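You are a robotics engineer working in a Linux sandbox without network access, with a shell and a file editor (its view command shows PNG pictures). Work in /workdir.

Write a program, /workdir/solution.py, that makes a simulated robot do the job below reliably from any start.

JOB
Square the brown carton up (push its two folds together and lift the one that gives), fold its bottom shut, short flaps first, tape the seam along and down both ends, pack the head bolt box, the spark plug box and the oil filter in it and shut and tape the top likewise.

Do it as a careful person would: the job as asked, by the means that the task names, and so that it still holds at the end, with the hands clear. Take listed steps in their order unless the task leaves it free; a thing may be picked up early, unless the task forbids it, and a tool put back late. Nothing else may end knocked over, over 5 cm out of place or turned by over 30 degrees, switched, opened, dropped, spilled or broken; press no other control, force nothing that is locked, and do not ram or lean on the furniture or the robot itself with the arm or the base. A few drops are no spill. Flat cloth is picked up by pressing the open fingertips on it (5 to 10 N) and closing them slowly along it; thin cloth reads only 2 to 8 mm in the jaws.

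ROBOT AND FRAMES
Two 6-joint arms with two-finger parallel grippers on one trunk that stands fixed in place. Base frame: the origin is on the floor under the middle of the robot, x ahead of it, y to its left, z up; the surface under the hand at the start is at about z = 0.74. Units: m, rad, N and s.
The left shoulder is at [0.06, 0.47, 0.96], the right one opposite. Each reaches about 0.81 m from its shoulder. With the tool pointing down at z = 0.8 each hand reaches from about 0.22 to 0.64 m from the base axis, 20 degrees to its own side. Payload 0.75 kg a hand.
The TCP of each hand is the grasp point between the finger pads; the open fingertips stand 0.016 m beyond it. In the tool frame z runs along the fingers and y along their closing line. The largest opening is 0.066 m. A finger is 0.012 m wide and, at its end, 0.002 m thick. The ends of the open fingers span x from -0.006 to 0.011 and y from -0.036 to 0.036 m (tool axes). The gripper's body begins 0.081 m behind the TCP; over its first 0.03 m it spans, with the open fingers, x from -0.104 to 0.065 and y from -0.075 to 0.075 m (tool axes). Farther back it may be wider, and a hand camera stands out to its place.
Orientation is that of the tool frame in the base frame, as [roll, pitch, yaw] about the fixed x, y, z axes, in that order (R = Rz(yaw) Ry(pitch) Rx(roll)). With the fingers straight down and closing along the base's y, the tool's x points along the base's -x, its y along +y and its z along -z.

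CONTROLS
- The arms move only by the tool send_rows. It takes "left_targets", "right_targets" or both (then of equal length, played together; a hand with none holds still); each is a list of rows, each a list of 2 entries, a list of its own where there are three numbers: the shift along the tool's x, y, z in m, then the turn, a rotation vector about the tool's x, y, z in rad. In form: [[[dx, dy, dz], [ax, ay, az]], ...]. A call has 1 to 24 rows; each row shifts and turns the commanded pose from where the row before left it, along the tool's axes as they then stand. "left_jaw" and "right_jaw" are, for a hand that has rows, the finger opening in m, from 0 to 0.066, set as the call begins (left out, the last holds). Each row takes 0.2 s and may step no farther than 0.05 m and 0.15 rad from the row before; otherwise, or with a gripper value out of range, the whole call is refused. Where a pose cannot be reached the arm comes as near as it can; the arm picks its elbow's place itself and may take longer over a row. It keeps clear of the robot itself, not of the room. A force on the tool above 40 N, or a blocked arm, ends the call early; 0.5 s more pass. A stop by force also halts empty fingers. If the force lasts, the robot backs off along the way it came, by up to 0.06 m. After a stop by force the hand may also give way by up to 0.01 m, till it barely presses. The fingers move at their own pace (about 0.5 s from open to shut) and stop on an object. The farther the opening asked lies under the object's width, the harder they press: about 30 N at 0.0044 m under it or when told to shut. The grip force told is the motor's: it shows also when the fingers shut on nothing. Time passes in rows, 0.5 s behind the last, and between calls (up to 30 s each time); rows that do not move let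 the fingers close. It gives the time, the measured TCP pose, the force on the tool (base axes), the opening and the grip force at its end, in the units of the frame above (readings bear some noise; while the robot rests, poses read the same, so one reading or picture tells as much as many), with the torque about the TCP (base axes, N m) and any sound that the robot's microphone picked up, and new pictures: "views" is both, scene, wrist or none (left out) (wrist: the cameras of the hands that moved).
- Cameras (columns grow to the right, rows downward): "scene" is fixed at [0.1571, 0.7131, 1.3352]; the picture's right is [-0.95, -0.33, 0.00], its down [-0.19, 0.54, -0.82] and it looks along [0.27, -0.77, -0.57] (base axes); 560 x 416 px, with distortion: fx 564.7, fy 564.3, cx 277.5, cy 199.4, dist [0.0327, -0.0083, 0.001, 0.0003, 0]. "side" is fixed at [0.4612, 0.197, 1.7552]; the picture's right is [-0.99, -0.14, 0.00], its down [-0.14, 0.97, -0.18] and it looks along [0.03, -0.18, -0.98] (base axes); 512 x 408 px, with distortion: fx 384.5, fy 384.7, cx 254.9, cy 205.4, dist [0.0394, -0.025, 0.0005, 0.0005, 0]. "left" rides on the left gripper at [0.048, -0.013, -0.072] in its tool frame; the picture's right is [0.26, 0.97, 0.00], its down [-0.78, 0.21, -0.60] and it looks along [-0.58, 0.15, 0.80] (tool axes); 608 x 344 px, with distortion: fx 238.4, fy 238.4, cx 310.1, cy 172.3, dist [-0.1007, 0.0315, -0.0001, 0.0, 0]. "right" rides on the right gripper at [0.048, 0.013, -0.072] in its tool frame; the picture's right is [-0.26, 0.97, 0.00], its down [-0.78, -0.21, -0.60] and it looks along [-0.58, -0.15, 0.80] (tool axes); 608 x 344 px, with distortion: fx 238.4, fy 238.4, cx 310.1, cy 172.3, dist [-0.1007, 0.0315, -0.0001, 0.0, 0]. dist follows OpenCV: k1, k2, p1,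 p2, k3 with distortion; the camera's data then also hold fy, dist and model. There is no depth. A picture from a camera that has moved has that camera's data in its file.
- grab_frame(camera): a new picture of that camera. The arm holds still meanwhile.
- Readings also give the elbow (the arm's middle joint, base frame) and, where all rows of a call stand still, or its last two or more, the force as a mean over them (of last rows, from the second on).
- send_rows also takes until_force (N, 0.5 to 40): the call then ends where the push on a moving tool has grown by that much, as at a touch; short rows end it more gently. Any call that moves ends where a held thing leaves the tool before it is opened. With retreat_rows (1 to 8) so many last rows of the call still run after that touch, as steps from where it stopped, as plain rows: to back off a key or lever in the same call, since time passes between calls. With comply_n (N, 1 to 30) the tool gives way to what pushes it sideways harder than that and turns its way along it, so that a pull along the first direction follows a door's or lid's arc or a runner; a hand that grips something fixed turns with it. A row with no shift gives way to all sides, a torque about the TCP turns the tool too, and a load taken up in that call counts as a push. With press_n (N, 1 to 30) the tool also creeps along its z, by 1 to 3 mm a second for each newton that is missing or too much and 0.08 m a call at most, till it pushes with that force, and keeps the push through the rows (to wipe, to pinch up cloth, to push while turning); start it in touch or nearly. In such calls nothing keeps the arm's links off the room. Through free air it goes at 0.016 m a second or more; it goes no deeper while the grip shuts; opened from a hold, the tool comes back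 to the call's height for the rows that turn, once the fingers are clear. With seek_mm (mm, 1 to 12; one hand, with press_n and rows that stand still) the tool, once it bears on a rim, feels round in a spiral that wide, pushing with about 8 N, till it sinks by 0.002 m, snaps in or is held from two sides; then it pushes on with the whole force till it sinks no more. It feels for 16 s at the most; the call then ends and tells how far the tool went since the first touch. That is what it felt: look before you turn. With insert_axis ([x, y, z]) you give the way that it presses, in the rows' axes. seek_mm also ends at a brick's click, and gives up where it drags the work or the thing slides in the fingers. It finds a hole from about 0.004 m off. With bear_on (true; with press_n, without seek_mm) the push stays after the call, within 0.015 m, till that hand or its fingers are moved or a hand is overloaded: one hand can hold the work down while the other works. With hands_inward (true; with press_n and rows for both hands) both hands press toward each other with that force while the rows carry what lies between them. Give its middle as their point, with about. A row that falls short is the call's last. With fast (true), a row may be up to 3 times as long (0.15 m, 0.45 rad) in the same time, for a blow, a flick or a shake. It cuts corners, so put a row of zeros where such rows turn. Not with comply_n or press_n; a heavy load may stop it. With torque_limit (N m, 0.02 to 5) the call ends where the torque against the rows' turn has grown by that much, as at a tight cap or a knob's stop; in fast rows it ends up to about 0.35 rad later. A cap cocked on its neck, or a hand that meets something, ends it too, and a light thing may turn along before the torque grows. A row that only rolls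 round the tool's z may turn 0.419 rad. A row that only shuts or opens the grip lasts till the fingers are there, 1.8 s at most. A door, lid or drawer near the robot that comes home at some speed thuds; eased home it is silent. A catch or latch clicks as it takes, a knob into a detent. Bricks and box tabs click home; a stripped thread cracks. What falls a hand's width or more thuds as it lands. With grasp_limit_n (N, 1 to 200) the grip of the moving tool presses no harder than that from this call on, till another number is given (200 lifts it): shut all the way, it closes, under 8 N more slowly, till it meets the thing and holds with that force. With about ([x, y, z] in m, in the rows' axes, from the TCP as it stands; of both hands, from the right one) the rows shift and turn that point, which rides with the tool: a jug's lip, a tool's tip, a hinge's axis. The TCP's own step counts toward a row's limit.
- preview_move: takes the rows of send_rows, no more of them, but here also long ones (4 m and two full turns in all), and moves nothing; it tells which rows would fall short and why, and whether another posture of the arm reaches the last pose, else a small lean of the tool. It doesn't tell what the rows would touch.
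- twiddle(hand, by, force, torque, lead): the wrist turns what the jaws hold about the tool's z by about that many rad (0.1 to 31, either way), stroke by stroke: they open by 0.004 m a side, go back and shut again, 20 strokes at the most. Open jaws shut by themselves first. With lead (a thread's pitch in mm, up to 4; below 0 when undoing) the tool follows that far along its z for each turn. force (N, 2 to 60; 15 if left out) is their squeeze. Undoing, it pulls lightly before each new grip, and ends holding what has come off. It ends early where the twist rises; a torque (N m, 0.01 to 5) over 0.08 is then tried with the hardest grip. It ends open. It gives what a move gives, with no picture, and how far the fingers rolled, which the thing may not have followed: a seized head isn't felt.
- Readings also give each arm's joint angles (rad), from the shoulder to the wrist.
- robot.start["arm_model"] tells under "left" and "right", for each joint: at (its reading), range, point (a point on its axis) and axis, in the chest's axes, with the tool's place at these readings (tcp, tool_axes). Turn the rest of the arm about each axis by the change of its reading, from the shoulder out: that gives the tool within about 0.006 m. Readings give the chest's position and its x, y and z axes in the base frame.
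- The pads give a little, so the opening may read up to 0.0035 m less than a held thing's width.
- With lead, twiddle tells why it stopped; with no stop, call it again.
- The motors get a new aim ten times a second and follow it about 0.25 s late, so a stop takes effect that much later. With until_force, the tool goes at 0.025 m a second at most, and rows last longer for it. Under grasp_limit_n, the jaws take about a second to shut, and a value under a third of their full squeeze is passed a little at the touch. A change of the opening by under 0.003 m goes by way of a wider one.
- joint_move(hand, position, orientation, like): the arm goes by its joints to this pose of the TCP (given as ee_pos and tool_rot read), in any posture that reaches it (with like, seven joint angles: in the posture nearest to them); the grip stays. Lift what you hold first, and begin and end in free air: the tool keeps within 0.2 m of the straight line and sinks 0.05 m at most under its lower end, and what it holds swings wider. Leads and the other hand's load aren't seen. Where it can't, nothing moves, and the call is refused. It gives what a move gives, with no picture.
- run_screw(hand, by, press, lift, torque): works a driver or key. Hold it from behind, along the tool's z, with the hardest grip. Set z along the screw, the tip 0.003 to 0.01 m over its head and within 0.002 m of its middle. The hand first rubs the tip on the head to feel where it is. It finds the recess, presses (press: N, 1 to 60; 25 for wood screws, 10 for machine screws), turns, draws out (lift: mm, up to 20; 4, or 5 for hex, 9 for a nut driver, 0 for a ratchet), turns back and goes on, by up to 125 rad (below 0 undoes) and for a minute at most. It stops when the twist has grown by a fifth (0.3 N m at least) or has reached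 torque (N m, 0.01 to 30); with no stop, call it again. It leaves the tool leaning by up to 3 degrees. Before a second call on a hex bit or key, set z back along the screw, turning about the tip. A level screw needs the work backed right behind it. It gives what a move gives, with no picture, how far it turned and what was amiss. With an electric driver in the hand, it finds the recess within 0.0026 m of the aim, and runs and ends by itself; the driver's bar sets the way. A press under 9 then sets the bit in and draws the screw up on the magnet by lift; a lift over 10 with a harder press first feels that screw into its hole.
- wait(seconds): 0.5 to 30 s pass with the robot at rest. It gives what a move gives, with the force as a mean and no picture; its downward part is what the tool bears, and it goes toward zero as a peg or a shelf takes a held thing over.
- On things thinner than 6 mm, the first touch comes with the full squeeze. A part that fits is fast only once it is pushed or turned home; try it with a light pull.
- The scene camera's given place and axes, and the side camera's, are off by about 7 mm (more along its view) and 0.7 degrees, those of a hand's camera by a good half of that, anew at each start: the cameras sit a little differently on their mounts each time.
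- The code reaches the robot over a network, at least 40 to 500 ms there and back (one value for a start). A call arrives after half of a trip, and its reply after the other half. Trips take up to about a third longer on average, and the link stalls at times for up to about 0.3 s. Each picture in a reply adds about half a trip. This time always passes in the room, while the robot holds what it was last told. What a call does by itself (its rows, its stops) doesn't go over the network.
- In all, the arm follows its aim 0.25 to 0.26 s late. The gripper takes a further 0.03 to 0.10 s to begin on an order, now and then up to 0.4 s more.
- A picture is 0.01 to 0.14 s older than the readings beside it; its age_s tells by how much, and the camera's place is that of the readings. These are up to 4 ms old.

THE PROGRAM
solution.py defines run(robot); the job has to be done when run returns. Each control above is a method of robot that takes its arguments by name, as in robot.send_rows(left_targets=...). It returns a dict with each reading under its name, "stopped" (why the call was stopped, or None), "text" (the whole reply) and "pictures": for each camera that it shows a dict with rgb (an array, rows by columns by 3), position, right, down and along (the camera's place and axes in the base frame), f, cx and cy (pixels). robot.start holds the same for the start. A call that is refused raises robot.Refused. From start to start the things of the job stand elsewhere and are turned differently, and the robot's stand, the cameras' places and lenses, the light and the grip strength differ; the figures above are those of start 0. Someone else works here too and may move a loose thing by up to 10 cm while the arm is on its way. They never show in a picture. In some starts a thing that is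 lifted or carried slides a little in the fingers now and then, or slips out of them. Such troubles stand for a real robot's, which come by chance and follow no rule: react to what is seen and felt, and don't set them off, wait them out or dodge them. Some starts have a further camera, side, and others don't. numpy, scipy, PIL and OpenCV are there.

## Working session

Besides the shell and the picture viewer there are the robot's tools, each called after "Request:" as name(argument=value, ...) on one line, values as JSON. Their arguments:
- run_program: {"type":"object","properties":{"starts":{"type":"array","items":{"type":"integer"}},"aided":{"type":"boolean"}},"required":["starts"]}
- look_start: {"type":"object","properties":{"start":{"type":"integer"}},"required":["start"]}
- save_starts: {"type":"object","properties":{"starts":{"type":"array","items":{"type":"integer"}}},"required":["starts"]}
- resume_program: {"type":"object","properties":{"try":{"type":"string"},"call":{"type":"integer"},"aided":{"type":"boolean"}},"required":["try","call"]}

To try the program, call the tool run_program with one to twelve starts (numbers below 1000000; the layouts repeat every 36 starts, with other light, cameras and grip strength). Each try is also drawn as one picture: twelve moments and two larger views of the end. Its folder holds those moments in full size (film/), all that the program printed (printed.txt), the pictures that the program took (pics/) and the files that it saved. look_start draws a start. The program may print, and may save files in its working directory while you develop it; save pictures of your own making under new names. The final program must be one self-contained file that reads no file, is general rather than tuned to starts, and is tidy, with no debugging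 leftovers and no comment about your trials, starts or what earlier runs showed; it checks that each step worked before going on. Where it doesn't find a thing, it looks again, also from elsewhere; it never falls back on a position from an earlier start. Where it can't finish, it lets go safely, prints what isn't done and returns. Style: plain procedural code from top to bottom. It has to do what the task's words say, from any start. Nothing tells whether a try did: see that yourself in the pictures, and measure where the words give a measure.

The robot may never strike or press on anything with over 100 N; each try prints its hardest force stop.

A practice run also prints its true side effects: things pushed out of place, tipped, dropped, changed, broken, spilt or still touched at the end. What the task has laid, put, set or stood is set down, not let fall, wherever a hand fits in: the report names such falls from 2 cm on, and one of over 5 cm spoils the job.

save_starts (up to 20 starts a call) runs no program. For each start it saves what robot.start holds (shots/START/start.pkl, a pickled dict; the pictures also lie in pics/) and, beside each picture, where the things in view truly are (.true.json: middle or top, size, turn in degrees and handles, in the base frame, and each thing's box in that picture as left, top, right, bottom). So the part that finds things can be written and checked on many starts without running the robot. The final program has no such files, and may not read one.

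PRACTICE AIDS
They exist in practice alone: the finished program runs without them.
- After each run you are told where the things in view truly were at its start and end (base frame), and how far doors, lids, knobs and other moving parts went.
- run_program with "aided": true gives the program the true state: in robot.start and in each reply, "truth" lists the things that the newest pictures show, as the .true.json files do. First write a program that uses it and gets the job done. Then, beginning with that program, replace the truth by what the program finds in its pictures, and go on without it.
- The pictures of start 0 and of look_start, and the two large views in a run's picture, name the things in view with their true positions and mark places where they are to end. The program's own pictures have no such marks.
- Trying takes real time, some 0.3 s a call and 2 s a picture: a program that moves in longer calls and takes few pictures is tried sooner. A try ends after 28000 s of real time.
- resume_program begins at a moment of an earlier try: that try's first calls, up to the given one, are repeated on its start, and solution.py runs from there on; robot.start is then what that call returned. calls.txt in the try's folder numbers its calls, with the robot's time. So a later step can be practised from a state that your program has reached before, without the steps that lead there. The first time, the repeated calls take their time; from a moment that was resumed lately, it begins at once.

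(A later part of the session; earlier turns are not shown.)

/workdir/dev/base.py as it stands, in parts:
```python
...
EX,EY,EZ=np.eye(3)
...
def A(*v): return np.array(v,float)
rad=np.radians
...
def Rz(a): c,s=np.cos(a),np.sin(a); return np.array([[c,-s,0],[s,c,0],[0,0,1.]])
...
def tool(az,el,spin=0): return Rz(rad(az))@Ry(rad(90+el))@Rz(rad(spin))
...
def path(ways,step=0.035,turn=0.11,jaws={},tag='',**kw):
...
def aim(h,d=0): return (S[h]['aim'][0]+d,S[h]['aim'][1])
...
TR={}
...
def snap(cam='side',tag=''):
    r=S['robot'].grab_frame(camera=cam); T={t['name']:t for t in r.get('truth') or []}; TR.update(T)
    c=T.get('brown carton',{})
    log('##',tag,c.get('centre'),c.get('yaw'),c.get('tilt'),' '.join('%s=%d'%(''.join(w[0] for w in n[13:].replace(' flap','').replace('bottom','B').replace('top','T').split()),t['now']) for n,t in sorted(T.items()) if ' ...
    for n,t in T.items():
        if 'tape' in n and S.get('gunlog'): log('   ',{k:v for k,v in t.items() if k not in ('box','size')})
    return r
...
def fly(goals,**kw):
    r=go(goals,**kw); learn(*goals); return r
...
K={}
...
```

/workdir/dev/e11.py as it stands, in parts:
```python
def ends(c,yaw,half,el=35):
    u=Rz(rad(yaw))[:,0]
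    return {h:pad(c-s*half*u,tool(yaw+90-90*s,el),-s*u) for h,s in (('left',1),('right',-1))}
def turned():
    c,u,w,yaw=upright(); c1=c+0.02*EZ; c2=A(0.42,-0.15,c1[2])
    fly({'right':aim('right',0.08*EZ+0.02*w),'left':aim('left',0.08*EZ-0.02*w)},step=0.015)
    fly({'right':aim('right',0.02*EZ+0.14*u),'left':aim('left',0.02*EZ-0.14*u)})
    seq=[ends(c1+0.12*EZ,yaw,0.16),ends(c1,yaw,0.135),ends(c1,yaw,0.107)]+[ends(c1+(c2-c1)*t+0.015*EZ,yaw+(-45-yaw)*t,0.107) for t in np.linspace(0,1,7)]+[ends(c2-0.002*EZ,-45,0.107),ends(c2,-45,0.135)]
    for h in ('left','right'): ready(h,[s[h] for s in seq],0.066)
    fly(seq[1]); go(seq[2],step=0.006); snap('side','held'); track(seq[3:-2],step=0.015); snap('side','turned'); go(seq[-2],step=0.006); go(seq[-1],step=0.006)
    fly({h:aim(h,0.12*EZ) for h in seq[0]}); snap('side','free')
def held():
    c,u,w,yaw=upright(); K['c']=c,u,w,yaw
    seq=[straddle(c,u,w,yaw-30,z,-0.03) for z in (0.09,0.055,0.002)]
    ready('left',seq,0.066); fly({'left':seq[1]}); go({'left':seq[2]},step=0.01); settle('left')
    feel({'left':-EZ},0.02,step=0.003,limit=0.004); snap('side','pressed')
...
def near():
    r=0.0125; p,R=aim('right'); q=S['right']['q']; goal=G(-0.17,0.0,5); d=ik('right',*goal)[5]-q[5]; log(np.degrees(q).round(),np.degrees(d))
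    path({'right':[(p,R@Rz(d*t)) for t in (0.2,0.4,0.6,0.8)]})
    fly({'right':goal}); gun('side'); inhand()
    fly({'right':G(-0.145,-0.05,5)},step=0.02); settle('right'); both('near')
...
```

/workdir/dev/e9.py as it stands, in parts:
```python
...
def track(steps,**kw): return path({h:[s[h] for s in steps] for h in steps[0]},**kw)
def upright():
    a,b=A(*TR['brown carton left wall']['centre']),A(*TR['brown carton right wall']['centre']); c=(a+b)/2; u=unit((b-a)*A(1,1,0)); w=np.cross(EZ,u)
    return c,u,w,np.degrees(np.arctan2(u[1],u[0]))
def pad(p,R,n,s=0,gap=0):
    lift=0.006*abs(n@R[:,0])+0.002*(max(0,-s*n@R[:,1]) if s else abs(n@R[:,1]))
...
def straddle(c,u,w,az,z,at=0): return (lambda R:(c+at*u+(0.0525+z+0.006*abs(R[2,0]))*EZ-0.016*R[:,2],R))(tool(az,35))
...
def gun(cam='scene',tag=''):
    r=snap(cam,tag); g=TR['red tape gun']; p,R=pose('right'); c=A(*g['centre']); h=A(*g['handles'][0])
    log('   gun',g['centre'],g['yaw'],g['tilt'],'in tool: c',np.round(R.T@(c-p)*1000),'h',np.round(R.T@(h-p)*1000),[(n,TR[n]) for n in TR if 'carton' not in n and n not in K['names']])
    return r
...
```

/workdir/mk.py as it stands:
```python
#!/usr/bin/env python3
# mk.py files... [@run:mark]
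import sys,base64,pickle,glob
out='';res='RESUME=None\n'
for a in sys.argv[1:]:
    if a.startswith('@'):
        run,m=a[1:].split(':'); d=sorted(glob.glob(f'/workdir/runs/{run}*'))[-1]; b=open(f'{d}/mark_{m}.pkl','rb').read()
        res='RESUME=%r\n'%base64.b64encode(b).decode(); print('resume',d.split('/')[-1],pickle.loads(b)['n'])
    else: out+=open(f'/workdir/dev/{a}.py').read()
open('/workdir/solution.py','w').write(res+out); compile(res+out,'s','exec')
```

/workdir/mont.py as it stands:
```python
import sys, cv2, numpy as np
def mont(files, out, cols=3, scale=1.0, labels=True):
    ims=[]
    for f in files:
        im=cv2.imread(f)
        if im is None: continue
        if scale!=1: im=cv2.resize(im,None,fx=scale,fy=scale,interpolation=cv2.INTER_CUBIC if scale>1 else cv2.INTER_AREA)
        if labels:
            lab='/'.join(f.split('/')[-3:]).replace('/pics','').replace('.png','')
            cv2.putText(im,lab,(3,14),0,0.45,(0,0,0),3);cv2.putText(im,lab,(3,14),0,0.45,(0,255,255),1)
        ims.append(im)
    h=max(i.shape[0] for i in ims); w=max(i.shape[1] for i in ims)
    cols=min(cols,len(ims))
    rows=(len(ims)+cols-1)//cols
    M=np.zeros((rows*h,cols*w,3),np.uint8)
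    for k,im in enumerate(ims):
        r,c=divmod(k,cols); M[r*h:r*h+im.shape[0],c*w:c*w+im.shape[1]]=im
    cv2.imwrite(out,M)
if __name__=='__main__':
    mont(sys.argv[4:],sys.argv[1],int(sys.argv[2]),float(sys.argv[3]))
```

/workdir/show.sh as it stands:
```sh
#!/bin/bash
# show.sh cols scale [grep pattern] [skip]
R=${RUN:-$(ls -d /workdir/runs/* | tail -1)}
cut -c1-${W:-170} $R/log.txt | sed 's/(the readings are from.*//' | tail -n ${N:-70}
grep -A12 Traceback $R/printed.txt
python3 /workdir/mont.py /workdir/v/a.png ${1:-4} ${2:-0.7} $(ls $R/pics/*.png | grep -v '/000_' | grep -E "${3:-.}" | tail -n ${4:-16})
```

```bash
cd /workdir && N=120 W=150 ./show.sh 4 0.85 'side|scene' 16 | grep -v '^  File\|^    ' 
```

```text
 r t 160.2 at [ 0.476 -0.158  0.997] err [-2  0 -9] rot [-1.4  0.7  0.7] F [ 1  1 -6] gap 0.0
 l t 160.2 at [ 0.381 -0.129  0.997] err [  4   4 -12] rot [1.4 0.5 0. ] F [-1  2 -6] gap 0.0
 r t 161.8 at [ 0.469 -0.295  1.026] err [-1  3  1] rot [ 0.1 -0.2 -0.2] F [12  2  0] gap 0.0
 l t 161.8 at [0.387 0.004 1.034] err [ 3 -3  5] rot [-0.3 -0.3 -0. ] F [  8 -10   1] gap 0.0
ready left -0.11 -0.11 [ 36.  25.  79.  57.  55. -83.]
 l t 165.5 at [0.431 0.028 1.013] err [-2  2 -2] rot [ 0.3  0.3 -0. ] F [-12   7  -1] gap 0.0659
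ready right 0.14 0.14 [  -3.    3.  113.   58.   76. -111.]
 r t 169.2 at [ 0.415 -0.329  1.017] err [ 1 -3  2] rot [-0.2 -0.5 -0. ] F [10  0 -1] gap 0.0659
 l t 170.6 at [0.431 0.002 0.894] err [ 0  1 -2] rot [ 0.2 -0.   0.2] F [ 3 -2  4] gap 0.0659
 r t 170.6 at [ 0.415 -0.301  0.893] err [ 0  0 -2] rot [-0.2  0.3 -0.1] F [ 3 -1  4] gap 0.0659
 l t 172.3 at [ 0.435 -0.021  0.896] err [5 5 1] rot [ 0.5 -0.6  0.1] F [-10  20   5] gap 0.0659
 r t 172.3 at [ 0.419 -0.281  0.893] err [ 3 -8 -2] rot [-0.1 -0.4 -0.5] F [ -8 -12   4] gap 0.0659
## held [0.35, -0.148, 0.866] -93.0 90 bB=53 bT=2 bw=90 fB=53 fT=-1 lB=96 lT=0 lw=90 rB=87 rT=0 rw=90
TEXT ["left hand out of reach, approached as far as the arm can: row 10 (row 10: the arm can't take that pose from this posture; short by 0.015 m and 
 l t 175.2 at [ 0.36  -0.044  0.909] err [28 18 -2] rot [ -0.1   1.  -15.8] F [ 3 -3 -6] gap 0.0659
 r t 175.2 at [ 0.492 -0.264  0.904] err [-15 -27  -6] rot [ -0.6   0.5 -14. ] F [-11  -9   0] gap 0.0659
## turned [0.362, -0.193, 0.866] -58.0 84 bB=52 bT=1 bw=91 fB=52 fT=-1 lB=96 lT=0 lw=88 rB=88 rT=0 rw=88
TEXT ["left hand out of reach, approached as far as the arm can: row 1 (row 1: the arm can't take that pose from this posture; short by 0.014 m and 0.
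 l t 176.3 at [ 0.359 -0.045  0.908] err [26 18 15] rot [ -0.2   1.3 -15.1] F [ 0 -1 -5] gap 0.0659
 r t 176.3 at [ 0.496 -0.262  0.894] err [-11 -25   1] rot [ -0.8   1.3 -11.8] F [ -9 -10   0] gap 0.0659
 l t 179.3 at [ 0.312 -0.043  0.903] err [-1  0  8] rot [-0.4 -1.2 -0.2] F [2 0 4] gap 0.0659
 r t 179.3 at [ 0.517 -0.24   0.885] err [-10  17 -11] rot [0.2 1.5 2.7] F [-22  -5   0] gap 0.0659
UNREACHABLE right [ 0.527 -0.257  0.985]
Traceback (most recent call last):
```

View /workdir/v/a.png

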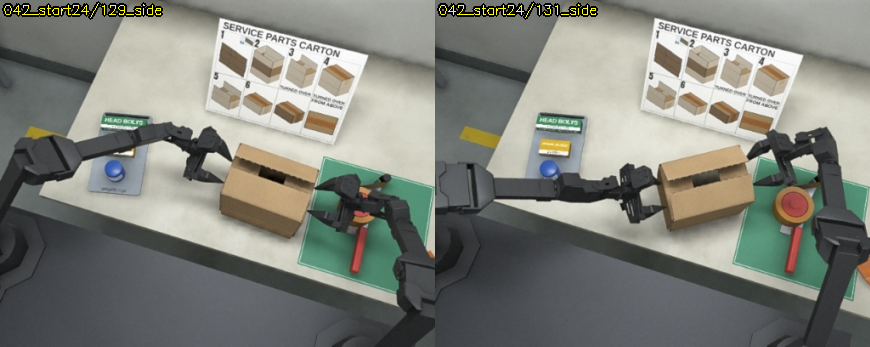

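```bash
cd /workdir && python3 - <<'E'
s=open('dev/e11.py').read()
s=s.replace("tool(yaw+90-90*s,el)","tool(yaw+90-90*s,50+5*s)").replace("c1=c+0.02*EZ; c2=A(0.42,-0.15,c1[2])","c1=c+0.005*EZ; c2=A(0.41,-0.15,c1[2])").replace("fly({h:aim(h,0.12*EZ) for h in seq[0]}); snap('side','free')","fly({'left':aim('left',0.12*EZ),'right':aim('right',A(-0.06,-0.08,0.10))}); snap('side','free')")
s=s.replace("straddle(c,u,w,yaw-30,z,-0.03)","straddle(c,u,w,yaw-35,z,-0.03)")
open('dev/e11.py','w').write(s)
E
python3 mk.py base e9 e11 @040:shut
```

```text
resume 040_start24 95
```

Request:
resume_program(try="040_start24", call=95, aided=true)

```text
start 24: the program crashed; ended at 231 s after 50 calls; force stops 0; side effects: tape gun is still touched; picture: runs/043_start24/film.png
truly, at the start (base frame, m): brown carton middle [0.418, -0.036, 0.742], turned -90.0 degrees; head bolt box middle [0.532, 0.33, 0.763], turned -78.0 degrees; brown carton inside top [0.373, -0.036, 0.818], turned -90.0 degrees; spark plug box middle [0.454, 0.313, 0.761], turned -78.0 degrees; oil filter middle [0.376, 0.297, 0.775], turned -78.0 degrees; order board middle [0.449, 0.312, 0.749], turned -78.0 degrees; brown carton left bottom flap middle [0.333, -0.001, 0.748], turned to 0.0 degrees (shut 90.0, open 0.0); brown carton front bottom flap middle [0.329, -0.036, 0.742], turned to 0.0 degrees (shut 90.0, open 0.0); brown carton left wall middle [0.418, -0.001, 0.748], turned to 2.0 degrees (shut 90.0, open 0.0); brown carton back bottom flap middle [0.329, -0.186, 0.751], turned to 0.0 degrees (shut 90.0, open 0.0); brown carton back wall middle [0.418, -0.186, 0.751], turned to 178.0 degrees (shut 90.0, open 0.0); brown carton left top flap middle [0.503, -0.001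, 0.748], turned to 0.0 degrees (shut 90.0, open 0.0); brown carton front top flap middle [0.507, -0.036, 0.742], turned to 0.0 degrees (shut 90.0, open 0.0); brown carton back top flap middle [0.507, -0.186, 0.751], turned to 0.0 degrees (shut 90.0, open 0.0); red tape gun middle [0.448, -0.42, 0.769], turned 0.0 degrees
truly, at the end (base frame, m): brown carton middle [0.35, -0.142, 0.866], turned -47.0 degrees; head bolt box middle [0.532, 0.33, 0.763], turned -78.0 degrees; brown carton inside top [0.407, -0.09, 0.911], turned -47.0 degrees; spark plug box middle [0.454, 0.313, 0.761], turned -78.0 degrees; oil filter middle [0.376, 0.297, 0.775], turned -78.0 degrees; brown carton left bottom flap middle [0.358, -0.038, 0.909], turned to 96.3 degrees (shut 90.0, open 0.0); brown carton back bottom flap middle [0.444, -0.062, 0.94], turned to 53.3 degrees (shut 90.0, open 0.0); red tape gun middle [0.348, -0.155, 1.066], turned -80.0 degrees; brown carton front bottom flap middle [0.373, -0.121, 0.94], turned to 53.4 degrees (shut 90.0, open 0.0); brown carton left wall middle [0.333, -0.009, 0.866], turned to 88.0 degrees (shut 90.0, open 0.0); brown carton back wall middle [0.467, -0.041, 0.866], turned to 92.0 degrees (shut 90.0, open 0.0); brown carton right bottom flap middle [0.459, -0.145, 0.914], turned to 88.6 degrees (shut 90.0, open 0.0); brown carton left top flap middle [0.333, -0.009, 0.782], turned to -0.0 degrees (shut 90.0, open 0.0); brown carton right wall middle [0.484, -0.174, 0.866], turned to 88.0 degrees (shut 90.0, open 0.0); brown carton back top flap middle [0.466, -0.042, 0.778], turned to 1.5 degrees (shut 90.0, open 0.0); brown carton front top flap middle [0.35, -0.142, 0.778], turned to -1.3 degrees (shut 90.0, open 0.0)
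truly, parts that move: brown carton left bottom flap turns from 90 (shut) to 0 (open) degrees: 0 at the start, 0 to 96.5 on the way, 96.3 at the end; brown carton front bottom flap turns from 90 (shut) to 0 (open) degrees: 0 at the start, 0 to 90.6 on the way, 53.4 at the end; brown carton left wall turns from 90 (shut) to 0 (open) degrees: 2 at the start, 2 to 88.4 on the way, 88 at the end; brown carton back bottom flap turns from 90 (shut) to 0 (open) degrees: 0 at the start, 0 to 90.4 on the way, 53.3 at the end; brown carton back wall turns from 90 (shut) to 0 (open) degrees: 178 at the start, 91.6 to 178 on the way, 92 at the end; brown carton left top flap turns from 90 (shut) to 0 (open) degrees: 0 at the start, 0 to 0 on the way, -0 at the end; brown carton front top flap turns from 90 (shut) to 0 (open) degrees: 0 at the start, -1.3 to 2.4 on the way, -1.3 at the end; brown carton back top flap turns from 90 (shut) to 0 (open) degrees: 0 at the start, -1.1 to 1.5 on the way, 1.5 at the end
Traceback (most recent call last):
  File "solution.py", line 308, in run
    def run(robot): stages(robot,[shut,turned,held,armed,near,started,laid])
                    ~~~~~~^^^^^^^^^^^^^^^^^^^^^^^^^^^^^^^^^^^^^^^^^^^^^^^^^^
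  File "solution.py", line 165, in stages
    f(); mark(f.__name__)
    ~^^
  File "solution.py", line 307, in laid
    go({'right':G(0.09,r-0.006,42)},step=0.008); both('end')
    ~~^^^^^^^^^^^^^^^^^^^^^^^^^^^^^^^^^^^^^^^^^
  File "solution.py", line 106, in go
    def go(goals,**kw): return path({h:[g] for h,g in goals.items()},**kw)
                               ~~~~^^^^^^^^^^^^^^^^^^^^^^^^^^^^^^^^^^^^^^^
  File "solution.py", line 82, in path
    if q is None: log('UNREACHABLE',h,np.round(P[h][i][0],3)); raise RuntimeError('reach')
                                                               ^^^^^^^^^^^^^^^^^^^^^^^^^^^
RuntimeError: reach
```

```bash
cd /workdir && N=120 W=150 ./show.sh 4 0.85 'side|scene' 16 | grep -v '^  File\|^    ' | tail -n +8
```

```text
 r t 169.5 at [ 0.414 -0.329  1.005] err [ 1 -3  2] rot [-0.  -0.5  0.2] F [10  1  0] gap 0.0659
 l t 170.9 at [ 0.43  -0.     0.883] err [-1  1 -1] rot [-0.1 -0.1 -0.4] F [ 3 -2  4] gap 0.0659
 r t 170.9 at [ 0.415 -0.3    0.881] err [ 0  0 -2] rot [-0.1  0.4 -0.2] F [ 2 -1  4] gap 0.0659
 l t 172.6 at [ 0.433 -0.024  0.88 ] err [ 4  6 -4] rot [ 1.1 -0.1 -0.3] F [-11  20   0] gap 0.0659
 r t 172.6 at [ 0.419 -0.278  0.881] err [ 2 -6 -1] rot [-0.1 -0.5 -0.3] F [-10 -11   4] gap 0.0659
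## held [0.345, -0.147, 0.866] -92.0 90 bB=53 bT=1 bw=91 fB=53 fT=0 lB=96 lT=0 lw=88 rB=88 rw=88
 l t 176.1 at [ 0.32  -0.065  0.898] err [-4 -1 -2] rot [0.2 0.2 0.1] F [-7 17  0] gap 0.0659
 r t 176.1 at [ 0.498 -0.242  0.89 ] err [ 2 -5 -7] rot [-0.1 -0.  -0.3] F [-13  -6   0] gap 0.0659
## turned [0.353, -0.212, 0.872] -42.0 90 bB=53 bw=92 fB=53 fT=0 lB=96 lT=0 lw=87 rB=88
 l t 177.6 at [ 0.319 -0.067  0.884] err [-5 -3  1] rot [ 0.1  0.4 -0.1] F [-1 -1  4] gap 0.0659
 r t 177.6 at [ 0.499 -0.241  0.877] err [ 3 -5 -4] rot [-0.3  0.  -0.2] F [ 7 -3  6] gap 0.0659
 l t 179.3 at [ 0.304 -0.047  0.889] err [ 0 -3  4] rot [-0.5 -0.1  0.6] F [  5 -12  -2] gap 0.0659
 r t 179.3 at [ 0.516 -0.256  0.875] err [-1  1 -7] rot [-0.   0.7  0.1] F [-17  -3   1] gap 0.0659
 l t 181.0 at [ 0.302 -0.047  1.007] err [-3 -2  3] rot [-0.6  0.3  0.2] F [-1  2 -6] gap 0.0659
 r t 181.0 at [ 0.458 -0.334  0.98 ] err [ 1  2 -2] rot [0.4 0.  0.2] F [14  2 -1] gap 0.0659
## free [0.353, -0.21, 0.866] -42.0 90 bB=53 bT=1 bw=92 fB=53 fT=0 lB=96 lT=0 lw=87 rB=88
MARK turned 108
ready left 0.42 0.42 [ 54.  42.  50.  45.  53. -60.]
 l t 183.7 at [ 0.363 -0.13   1.017] err [ 4  2 -6] rot [ 0.6 -0.3  0.3] F [-12  15  -3] gap 0.0659
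 l t 184.5 at [ 0.362 -0.131  0.989] err [2 1 1] rot [ 0.1 -0.1 -0. ] F [ 2 -3  4] gap 0.0659
 l t 186.3 at [ 0.357 -0.137  0.961] err [-2 -5 26] rot [-2.8  0.8  0.4] F [ 4 -4 18] gap 0.0656
 l t 187.2 at [ 0.358 -0.136  0.96 ] err [-1 -4 25] rot [-2.4  0.   0.4] F [-2  1 27] gap 0.0656
feel l t 188.1 at [ 0.358 -0.136  0.96 ] err [-1 -4 28] rot [-2.4 -0.   0.3] F [-3  6 27] gap 0.0656
feel l t 188.9 at [ 0.358 -0.136  0.96 ] err [-2 -4 31] rot [-2.4 -0.1  0.3] F [ 1  2 30] gap 0.0656
## pressed [0.354, -0.208, 0.866] -42.0 90 bB=68 bw=92 fB=57 fT=1 lB=96 lT=0 lw=87 rB=89
MARK held 115
ready right 0.11 0.11 [   6.  -13.  110.   -0.   83. -168.]
 r t 191.8 at [ 0.346 -0.441  1.031] err [-2  1  2] rot [ 0.4 -0.3 -0.3] F [8 2 4] gap 0.0659
 r t 193.6 at [ 0.348 -0.443  0.83 ] err [ 0 -1  1] rot [-0.3  0.2  0.3] F [3 0 5] gap 0.0659
 r t 195.1 at [ 0.348 -0.443  0.777] err [ 0 -1 -2] rot [ 0.1 -0.1  0.4] F [3 0 4] gap 0.0659
 r t 196.0 at [ 0.347 -0.443  0.776] err [-1 -1 -3] rot [0.1 0.3 0.1] F [-2  0  0] gap 0.023
##  [0.354, -0.209, 0.866] -42.0 90 bB=68 bw=92 fB=58 fT=1 lB=96 lT=0 lw=87 rB=89
   gun [0.447, -0.427, 0.769] -1.0 0 in tool: c [ 98. -26.   6.] h [ 6. -1.  7.] [('orange wiping cloth', {'name': 'orange wiping cloth', 'centre': [0
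 r t 202.3 at [ 0.466 -0.441  1.072] err [-2  1 -7] rot [-0.1  1.1 -0.4] F [-14   0 -12] gap 0.0216
##  [0.354, -0.209, 0.866] -42.0 90 bB=69 bw=92 fB=58 fT=2 lB=96 lT=0 lw=87 rB=89
   gun [0.516, -0.431, 0.976] -10.0 64 in tool: c [ 66. -18.  85.] h [10. -2. 10.] [('orange wiping cloth', {'name': 'orange wiping cloth', 'centre': 
inhand 36.92375632727666
MARK armed 123
[   5.   17.   64.   -1.  107. -172.] 162.07184749183924
 r t 208.0 at [ 0.469 -0.441  1.074] err [ 1  1 -5] rot [ 0.3  1.2 -0.4] F [-10   0  -9] gap 0.0216
 r t 210.2 at [ 0.455 -0.33   1.163] err [-1  0 -8] rot [ 0.1  1.7 -0.1] F [11  4  4] gap 0.0216
##  [0.354, -0.209, 0.866] -42.0 90 bB=69 bw=92 fB=58 fT=2 lB=96 lT=0 lw=87 rB=89
   gun [0.482, -0.343, 1.056] 6.0 98 in tool: c [ 48. -16.  98.] h [ 5. -0. 16.] [('orange wiping cloth', {'name': 'orange wiping cloth', 'centre': [0
inhand 27.38078708281006
 r t 211.7 at [ 0.44  -0.31   1.125] err [-1  1  2] rot [ 0.1 -1.  -0.2] F [ 1 -1  0] gap 0.0216
 r t 212.5 at [ 0.442 -0.313  1.119] err [ 1 -2 -3] rot [-0.1  1.4  0.2] F [ -9  -4 -12] gap 0.0216
## near [0.354, -0.209, 0.866] -42.0 90 bB=69 bT=0 bw=92 fB=58 fT=2 lB=96 lT=0 lw=87 rB=89
   gun [0.454, -0.336, 1.012] -80.0 89 in tool: c [ 49. -18.  98.] h [ 5. -1. 15.] [('orange wiping cloth', {'name': 'orange wiping cloth', 'centre': 
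MARK near 130
 r t 215.1 at [ 0.434 -0.295  1.118] err [ 5 -8 -4] rot [-2.   1.   0.6] F [ 7 -1 -2] gap 0.0219
## touch [0.354, -0.209, 0.866] -42.0 90 bB=73 bT=0 bw=92 fB=61 fT=2 lB=96 lT=0 lw=87 rB=89
   gun [0.447, -0.326, 1.012] -80.0 88 in tool: c [ 50. -22.  97.] h [ 6. -2. 14.] [('orange wiping cloth', {'name': 'orange wiping cloth', 'centre': 
 r t 218.2 at [ 0.433 -0.295  1.165] err [ 4 -8 -4] rot [-1.7  0.7  0.8] F [ -8  -9 -14] gap 0.0219
## up [0.354, -0.21, 0.866] -42.0 90 bB=75 bT=-1 bw=92 fB=62 fT=2 lB=96 lT=0 lw=87 rB=89
   gun [0.446, -0.326, 1.06] -79.0 88 in tool: c [ 50. -22.  96.] h [ 5. -2. 14.] [('orange wiping cloth', {'name': 'orange wiping cloth', 'centre': [
 r t 222.9 at [ 0.395 -0.221  1.177] err [ 3 -5 -1] rot [-1.6  0.9  0.3] F [ -7 -11 -11] gap 0.0216
## over [0.354, -0.21, 0.866] -42.0 90 bB=75 bT=-1 bw=92 fB=63 fT=2 lB=96 lT=0 lw=87 rB=89
   gun [0.405, -0.266, 1.077] -94.0 82 in tool: c [ 58. -20.  91.] h [ 6. -3. 14.] [('orange wiping cloth', {'name': 'orange wiping cloth', 'centre': 
MARK started 139
 l t 225.8 at [ 3.78e-01 -1.00e-03  1.02e+00] err [  1   1 -20] rot [ 2.3 -0.7 -0.8] F [10 -9  0] gap 0.0659
## left gone [0.35, -0.142, 0.866] -47.0 90 bB=53 fB=53 fT=-1 lB=96 lT=0 lw=88 rB=88 rT=0 rw=88
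   gun [0.402, -0.261, 1.075] -97.0 82 in tool: c [ 59. -21.  92.] h [ 7. -3. 15.] [('orange wiping cloth', {'name': 'orange wiping cloth', 'centre': 
 r t 230.6 at [ 0.326 -0.085  1.15 ] err [  1   1 -10] rot [-0.6  2.1 -0.4] F [ -4 -16 -14] gap 0.0216
## mid [0.35, -0.142, 0.866] -47.0 90 bB=53 bT=1 fB=53 fT=-1 lB=96 lT=0 lw=88 rB=88 rT=0 rw=88
   gun [0.348, -0.155, 1.066] -80.0 82 in tool: c [ 58. -21.  93.] h [ 5. -5. 15.] [('orange wiping cloth', {'name': 'orange wiping cloth', 'centre': 
UNREACHABLE right [ 0.289 -0.019  1.145]
Traceback (most recent call last):
```

View /workdir/v/a.png

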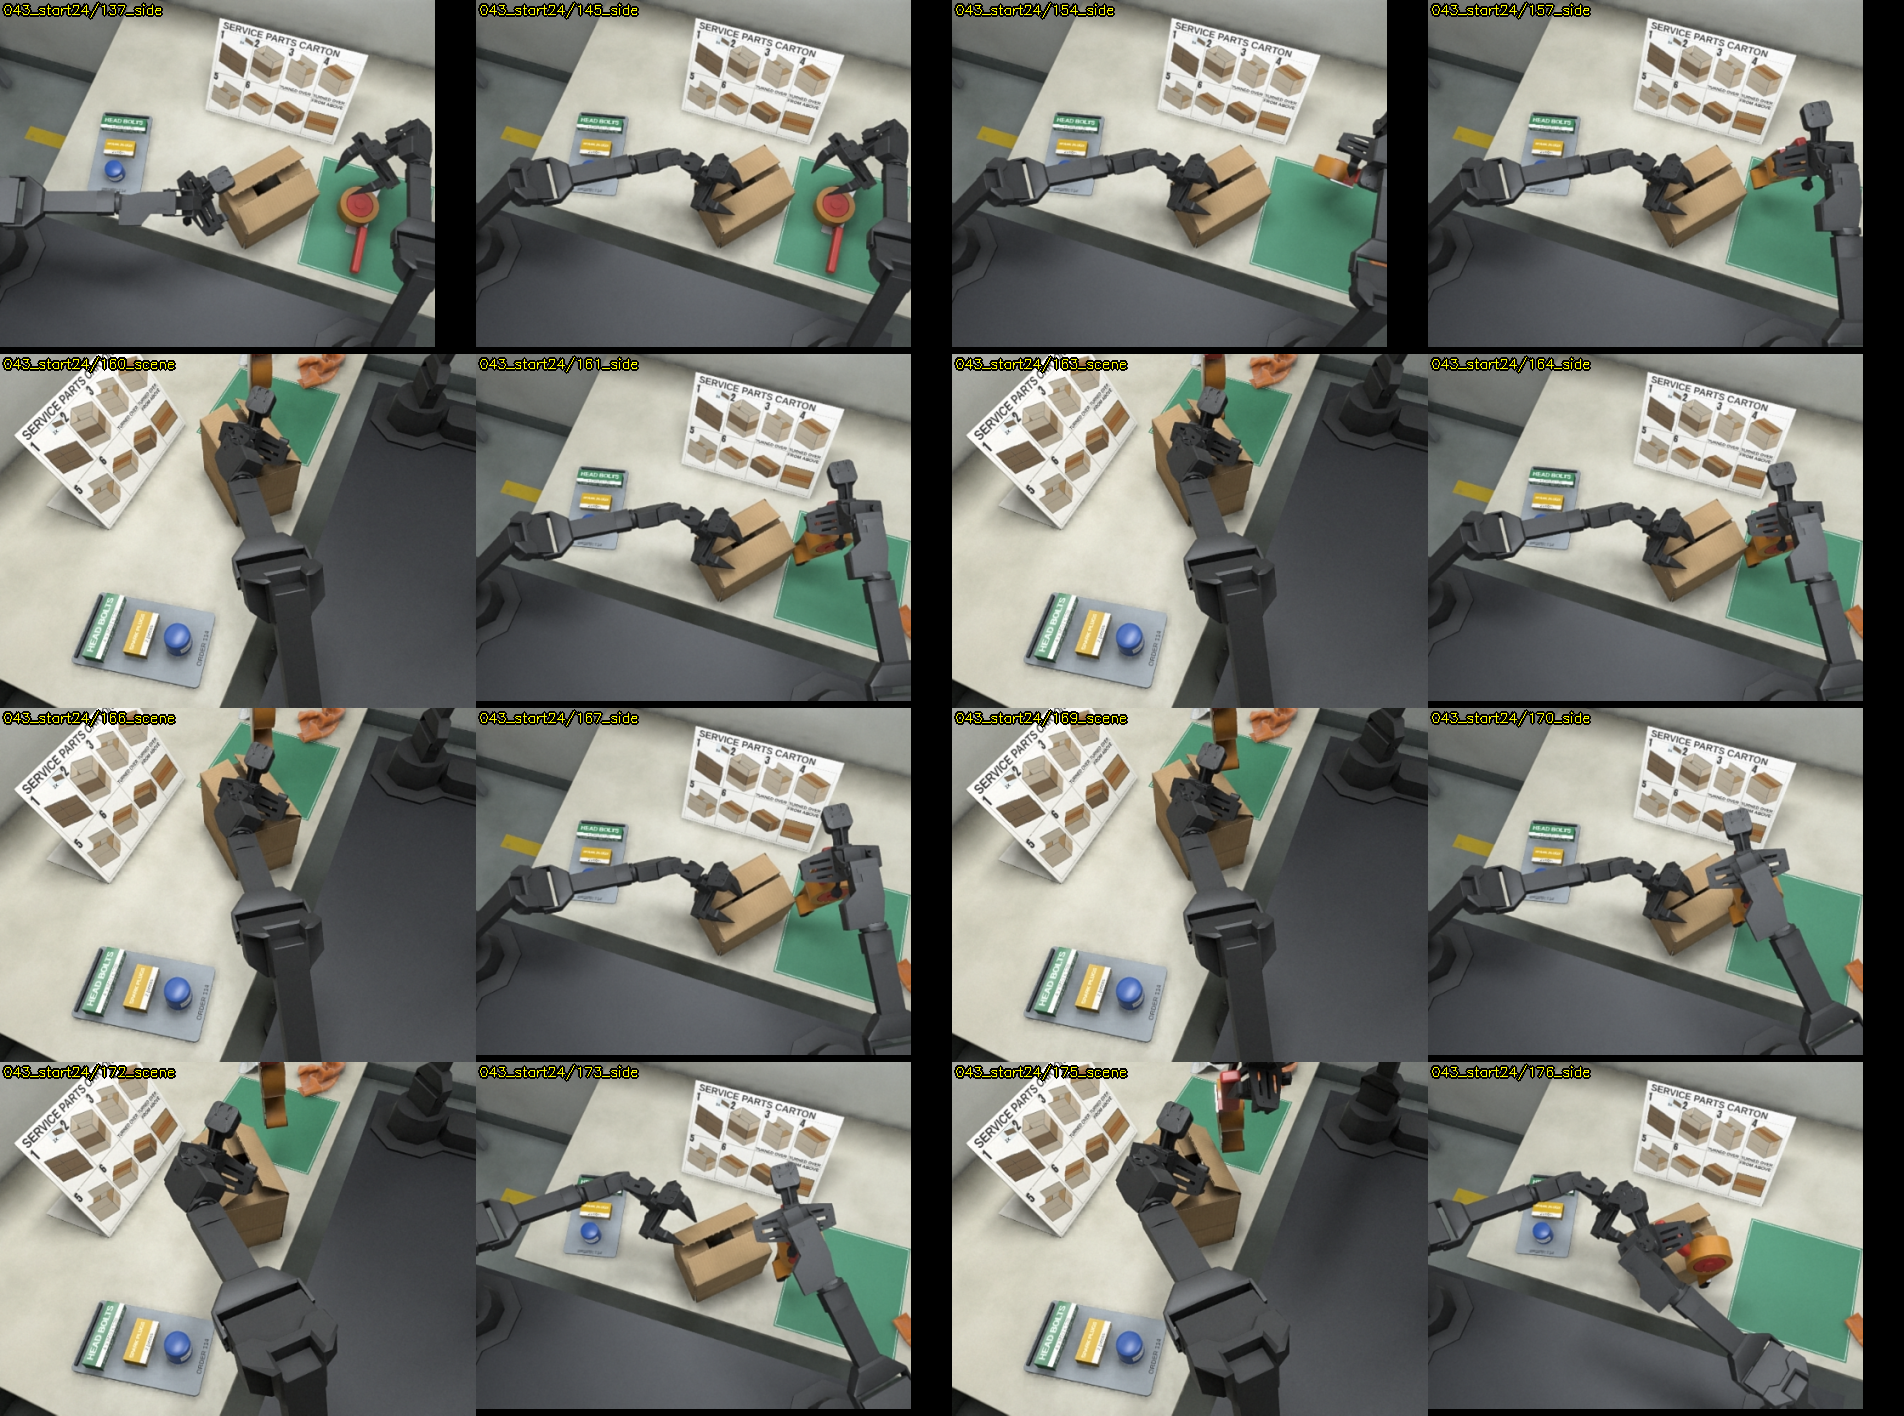

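```bash
cd /workdir && python3 - <<'E'
s=open('dev/e11.py').read()
s='''def upright():
    t=TR['brown carton']; yaw=t['yaw']; u=Rz(rad(yaw))[:,0]; w=np.cross(EZ,u); b=rad(TR['brown carton left wall']['now'])
    return A(*t['centre'])+0.077*(w*np.sin(b)+u*np.cos(b)),u,w,yaw
'''+s
s=s.replace("""path({'right':[(p,R@Rz(d*t)) for t in (0.2,0.4,0.6,0.8)]})""","""path({'right':[(p,Rz(-d*t)@R) for t in (0.2,0.4,0.6,0.8)]})""")
open('dev/e11.py','w').write(s)
s=open('dev/e9.py').read()
s=s.replace("[(n,TR[n]) for n in TR if 'carton' not in n and n not in K['names']]","[n for n in TR if 'carton' not in n and 'cloth' not in n and n not in K['names']]")
open('dev/e9.py','w').write(s)
E
python3 mk.py base e9 e11 @043:turned
```

```text
resume 043_start24 108
```

Request:
resume_program(try="043_start24", call=108, aided=true)

```text
start 24: the program ran to its end; ended at 235 s after 40 calls; force stops 0; side effects: tape gun is still touched; picture: runs/044_start24/film.png
truly, at the start (base frame, m): brown carton middle [0.418, -0.036, 0.742], turned -90.0 degrees; head bolt box middle [0.532, 0.33, 0.763], turned -78.0 degrees; brown carton inside top [0.373, -0.036, 0.818], turned -90.0 degrees; spark plug box middle [0.454, 0.313, 0.761], turned -78.0 degrees; oil filter middle [0.376, 0.297, 0.775], turned -78.0 degrees; order board middle [0.449, 0.312, 0.749], turned -78.0 degrees; brown carton left bottom flap middle [0.333, -0.001, 0.748], turned to 0.0 degrees (shut 90.0, open 0.0); brown carton front bottom flap middle [0.329, -0.036, 0.742], turned to 0.0 degrees (shut 90.0, open 0.0); brown carton left wall middle [0.418, -0.001, 0.748], turned to 2.0 degrees (shut 90.0, open 0.0); brown carton back bottom flap middle [0.329, -0.186, 0.751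], turned to 0.0 degrees (shut 90.0, open 0.0); brown carton back wall middle [0.418, -0.186, 0.751], turned to 178.0 degrees (shut 90.0, open 0.0); brown carton left top flap middle [0.503, -0.001, 0.748], turned to 0.0 degrees (shut 90.0, open 0.0); brown carton front top flap middle [0.507, -0.036, 0.742], turned to 0.0 degrees (shut 90.0, open 0.0); brown carton back top flap middle [0.507, -0.186, 0.751], turned to 0.0 degrees (shut 90.0, open 0.0); red tape gun middle [0.448, -0.42, 0.769], turned 0.0 degrees
truly, at the end (base frame, m): brown carton middle [0.352, -0.21, 0.866], turned -42.0 degrees; head bolt box middle [0.532, 0.33, 0.763], turned -78.0 degrees; brown carton inside top [0.404, -0.154, 0.911], turned -42.0 degrees; spark plug box middle [0.454, 0.313, 0.761], turned -78.0 degrees; oil filter middle [0.376, 0.297, 0.775], turned -78.0 degrees; red tape gun middle [0.303, -0.066, 1.071], turned -42.0 degrees; brown carton left bottom flap middle [0.351, -0.107, 0.909], turned to 96.3 degrees (shut 90.0, open 0.0); brown carton left wall middle [0.324, -0.08, 0.866], turned to 87.4 degrees (shut 90.0, open 0.0); brown carton back bottom flap middle [0.435, -0.13, 0.918], turned to 89.0 degrees (shut 90.0, open 0.0); brown carton front bottom flap middle [0.378, -0.182, 0.918], turned to 89.3 degrees (shut 90.0, open 0.0); brown carton back wall middle [0.461, -0.102, 0.866], turned to 92.6 degrees (shut 90.0, open 0.0); brown carton left top flap middle [0.324, -0.08, 0.782], turned to -0.0 degrees (shut 90.0, open 0.0); brown carton right bottom flap middle [0.462, -0.205, 0.913], turned to 89.7 degrees (shut 90.0, open 0.0); brown carton right wall middle [0.489, -0.232, 0.866], turned to 87.4 degrees (shut 90.0, open 0.0); brown carton front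 top flap middle [0.352, -0.21, 0.778], turned to 0.4 degrees (shut 90.0, open 0.0); order board middle [0.449, 0.312, 0.749], turned -78.0 degrees
truly, parts that move: brown carton left bottom flap turns from 90 (shut) to 0 (open) degrees: 0 at the start, 0 to 96.5 on the way, 96.3 at the end; brown carton front bottom flap turns from 90 (shut) to 0 (open) degrees: 0 at the start, 0 to 90.6 on the way, 89.3 at the end; brown carton left wall turns from 90 (shut) to 0 (open) degrees: 2 at the start, 2 to 88.4 on the way, 87.4 at the end; brown carton back bottom flap turns from 90 (shut) to 0 (open) degrees: 0 at the start, 0 to 90.4 on the way, 89 at the end; brown carton back wall turns from 90 (shut) to 0 (open) degrees: 178 at the start, 91.6 to 178 on the way, 92.6 at the end; brown carton left top flap turns from 90 (shut) to 0 (open) degrees: 0 at the start, 0 to 0 on the way, -0 at the end; brown carton front top flap turns from 90 (shut) to 0 (open) degrees: 0 at the start, -0.1 to 1.5 on the way, 0.4 at the end; brown carton back top flap turns from 90 (shut) to 0 (open) degrees: 0 at the start, 0 to 1.1 on the way, 0.8 at the end
```

```bash
cd /workdir && N=120 W=150 ./show.sh 4 0.85 'side|scene' 12 | grep -v '^  File\|^    ' | tail -n +4
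```

```text
 l t 185.9 at [ 0.385 -0.124  0.948] err [ 3 -2 14] rot [-1.7 -0.6  0.5] F [ 3 -3  8] gap 0.0659
 l t 186.7 at [ 0.382 -0.124  0.94 ] err [ 0 -1  5] rot [-0.5 -0.5  0.3] F [ 2 -2 11] gap 0.0659
feel l t 187.6 at [ 0.381 -0.124  0.94 ] err [ 0 -2  8] rot [-0.5 -0.5  0. ] F [-1  4 13] gap 0.0659
feel l t 188.4 at [ 0.381 -0.124  0.94 ] err [-1 -2 11] rot [-0.5 -0.6  0. ] F [ 0  3 14] gap 0.0659
## pressed [0.352, -0.21, 0.866] -42.0 90 bB=90 bw=92 fB=90 fT=0 lB=96 lT=0 lw=87 rB=90 rw=87
MARK held 115
ready right 0.11 0.11 [   6.  -13.  110.   -0.   83. -168.]
 r t 191.3 at [ 0.346 -0.441  1.03 ] err [-2  1  1] rot [ 0.1 -0.3 -0.4] F [7 2 3] gap 0.0659
 r t 193.1 at [ 0.348 -0.443  0.831] err [ 0 -1  2] rot [-0.   0.1  0.2] F [2 0 4] gap 0.0659
 r t 194.6 at [ 0.349 -0.444  0.776] err [ 1 -2 -3] rot [-0.2  0.1  0.1] F [4 0 4] gap 0.0659
 r t 195.9 at [ 0.348 -0.441  0.776] err [ 0  1 -3] rot [-0.2  0.1  0.5] F [8 1 3] gap 0.0221
##  [0.352, -0.21, 0.866] -42.0 90 bB=90 bw=92 fB=90 fT=0 lB=96 lT=0 lw=87 rB=90 rw=87
   gun [0.448, -0.429, 0.769] -3.0 0 in tool: c [ 99. -22.   6.] h [ 5. -1.  7.] []
 r t 202.3 at [ 0.466 -0.438  1.072] err [-2  4 -7] rot [0.4 0.9 0.6] F [-13  -1 -11] gap 0.0216
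##  [0.352, -0.21, 0.866] -42.0 90 bB=90 bw=92 fB=90 fT=0 lB=96 lT=0 lw=87 rB=90 rw=87
   gun [0.515, -0.426, 0.976] -8.0 63 in tool: c [ 65. -18.  85.] h [ 8. -2. 11.] []
inhand 37.40560068244708
MARK armed 123
[   5.   17.   64.   -1.  107. -172.] 138.79157209193505
 r t 207.2 at [ 0.468 -0.438  1.074] err [ 0  4 -5] rot [0.4 0.9 0.4] F [15 -1  3] gap 0.0216
 r t 209.0 at [ 0.539 -0.274  1.159] err [ -2   1 -10] rot [-0.1  1.4  0.5] F [-12  -4 -11] gap 0.0216
##  [0.352, -0.21, 0.866] -42.0 90 bB=90 bw=92 fB=90 fT=0 lB=96 lT=0 lw=87 rB=90 rw=87
   gun [0.56, -0.288, 1.054] -66.0 89 in tool: c [ 60. -18.  88.] h [ 2. -2. 14.] []
inhand 37.63474538132123
 r t 210.5 at [ 0.519 -0.26   1.117] err [ 2  3 -1] rot [-0.1  0.2 -0.2] F [14  5  2] gap 0.0216
 r t 211.3 at [ 0.517 -0.265  1.12 ] err [-1 -2  2] rot [-0.  -0.3  0.1] F [14  5  1] gap 0.0216
## near [0.352, -0.21, 0.866] -42.0 90 bB=90 bT=0 bw=92 fB=90 fT=0 lB=96 lT=0 lw=87 rB=90 rw=87
   gun [0.54, -0.279, 1.014] -40.0 90 in tool: c [ 62. -17.  88.] h [ 4. -1. 14.] []
MARK near 130
 r t 213.8 at [ 0.499 -0.251  1.12 ] err [ 1 -6  2] rot [-1.1 -1.1  0.7] F [15  2  1] gap 0.0216
## touch [0.352, -0.21, 0.866] -42.0 90 bB=90 bT=0 bw=92 fB=90 fT=0 lB=96 lT=0 lw=87 rB=90 rw=87
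   gun [0.524, -0.268, 1.015] -43.0 90 in tool: c [ 63. -18.  88.] h [ 5. -2. 13.] []
 r t 216.9 at [ 0.496 -0.252  1.168] err [-2 -7  4] rot [-0.7 -1.4  0.8] F [-10  -6 -12] gap 0.0216
## up [0.352, -0.21, 0.866] -42.0 90 bB=90 bT=0 bw=92 fB=90 fT=0 lB=96 lT=0 lw=87 rB=90
   gun [0.522, -0.268, 1.064] -38.0 90 in tool: c [ 62. -19.  87.] h [ 4. -1. 13.] []
 r t 221.6 at [ 0.436 -0.197  1.18 ] err [-3 -4  7] rot [ 0.3 -0.6  0.2] F [10  6  5] gap 0.0216
## over [0.352, -0.21, 0.866] -42.0 90 bB=90 bT=0 bw=92 fB=90 fT=0 lB=96 lT=0 lw=87 rB=90 rw=87
   gun [0.47, -0.221, 1.079] -39.0 91 in tool: c [ 63. -19.  88.] h [ 5. -3. 14.] []
MARK started 139
TEXT ['heard: rip']
 l t 224.5 at [0.35  0.006 1.033] err [-2  0 -8] rot [ 1.2  0.3 -0.4] F [ 7 -9  0] gap 0.0659
## left gone [0.352, -0.21, 0.866] -42.0 90 bB=89 bw=92 fB=89 fT=0 lB=96 lT=0 lw=87 rB=90
   gun [0.469, -0.221, 1.08] -39.0 91 in tool: c [ 63. -20.  87.] h [ 5. -3. 14.] []
TEXT ['heard: rip, rip, rip']
 r t 229.4 at [ 0.332 -0.101  1.164] err [ 1 -7  9] rot [ 0.7 -0.3  0.6] F [ -2 -10  -6] gap 0.0216
## mid [0.352, -0.21, 0.866] -42.0 90 bB=89 bw=92 fB=89 fT=0 lB=96 lT=0 lw=87 rB=90
   gun [0.389, -0.146, 1.08] -40.0 91 in tool: c [ 64. -21.  88.] h [ 7. -5. 14.] []
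TEXT ['heard: rip, rip, rip']
 r t 234.2 at [ 0.233 -0.008  1.137] err [ 4 -4  8] rot [-0.1  0.3  0.4] F [  1 -14  -5] gap 0.0216
## end [0.352, -0.21, 0.866] -42.0 90 bB=89 bw=92 fB=89 fT=0 lB=96 lT=0 lw=87 rB=89
   gun [0.303, -0.066, 1.071] -42.0 90 in tool: c [ 65. -23.  89.] h [ 8. -6. 15.] []
MARK laid 148
```

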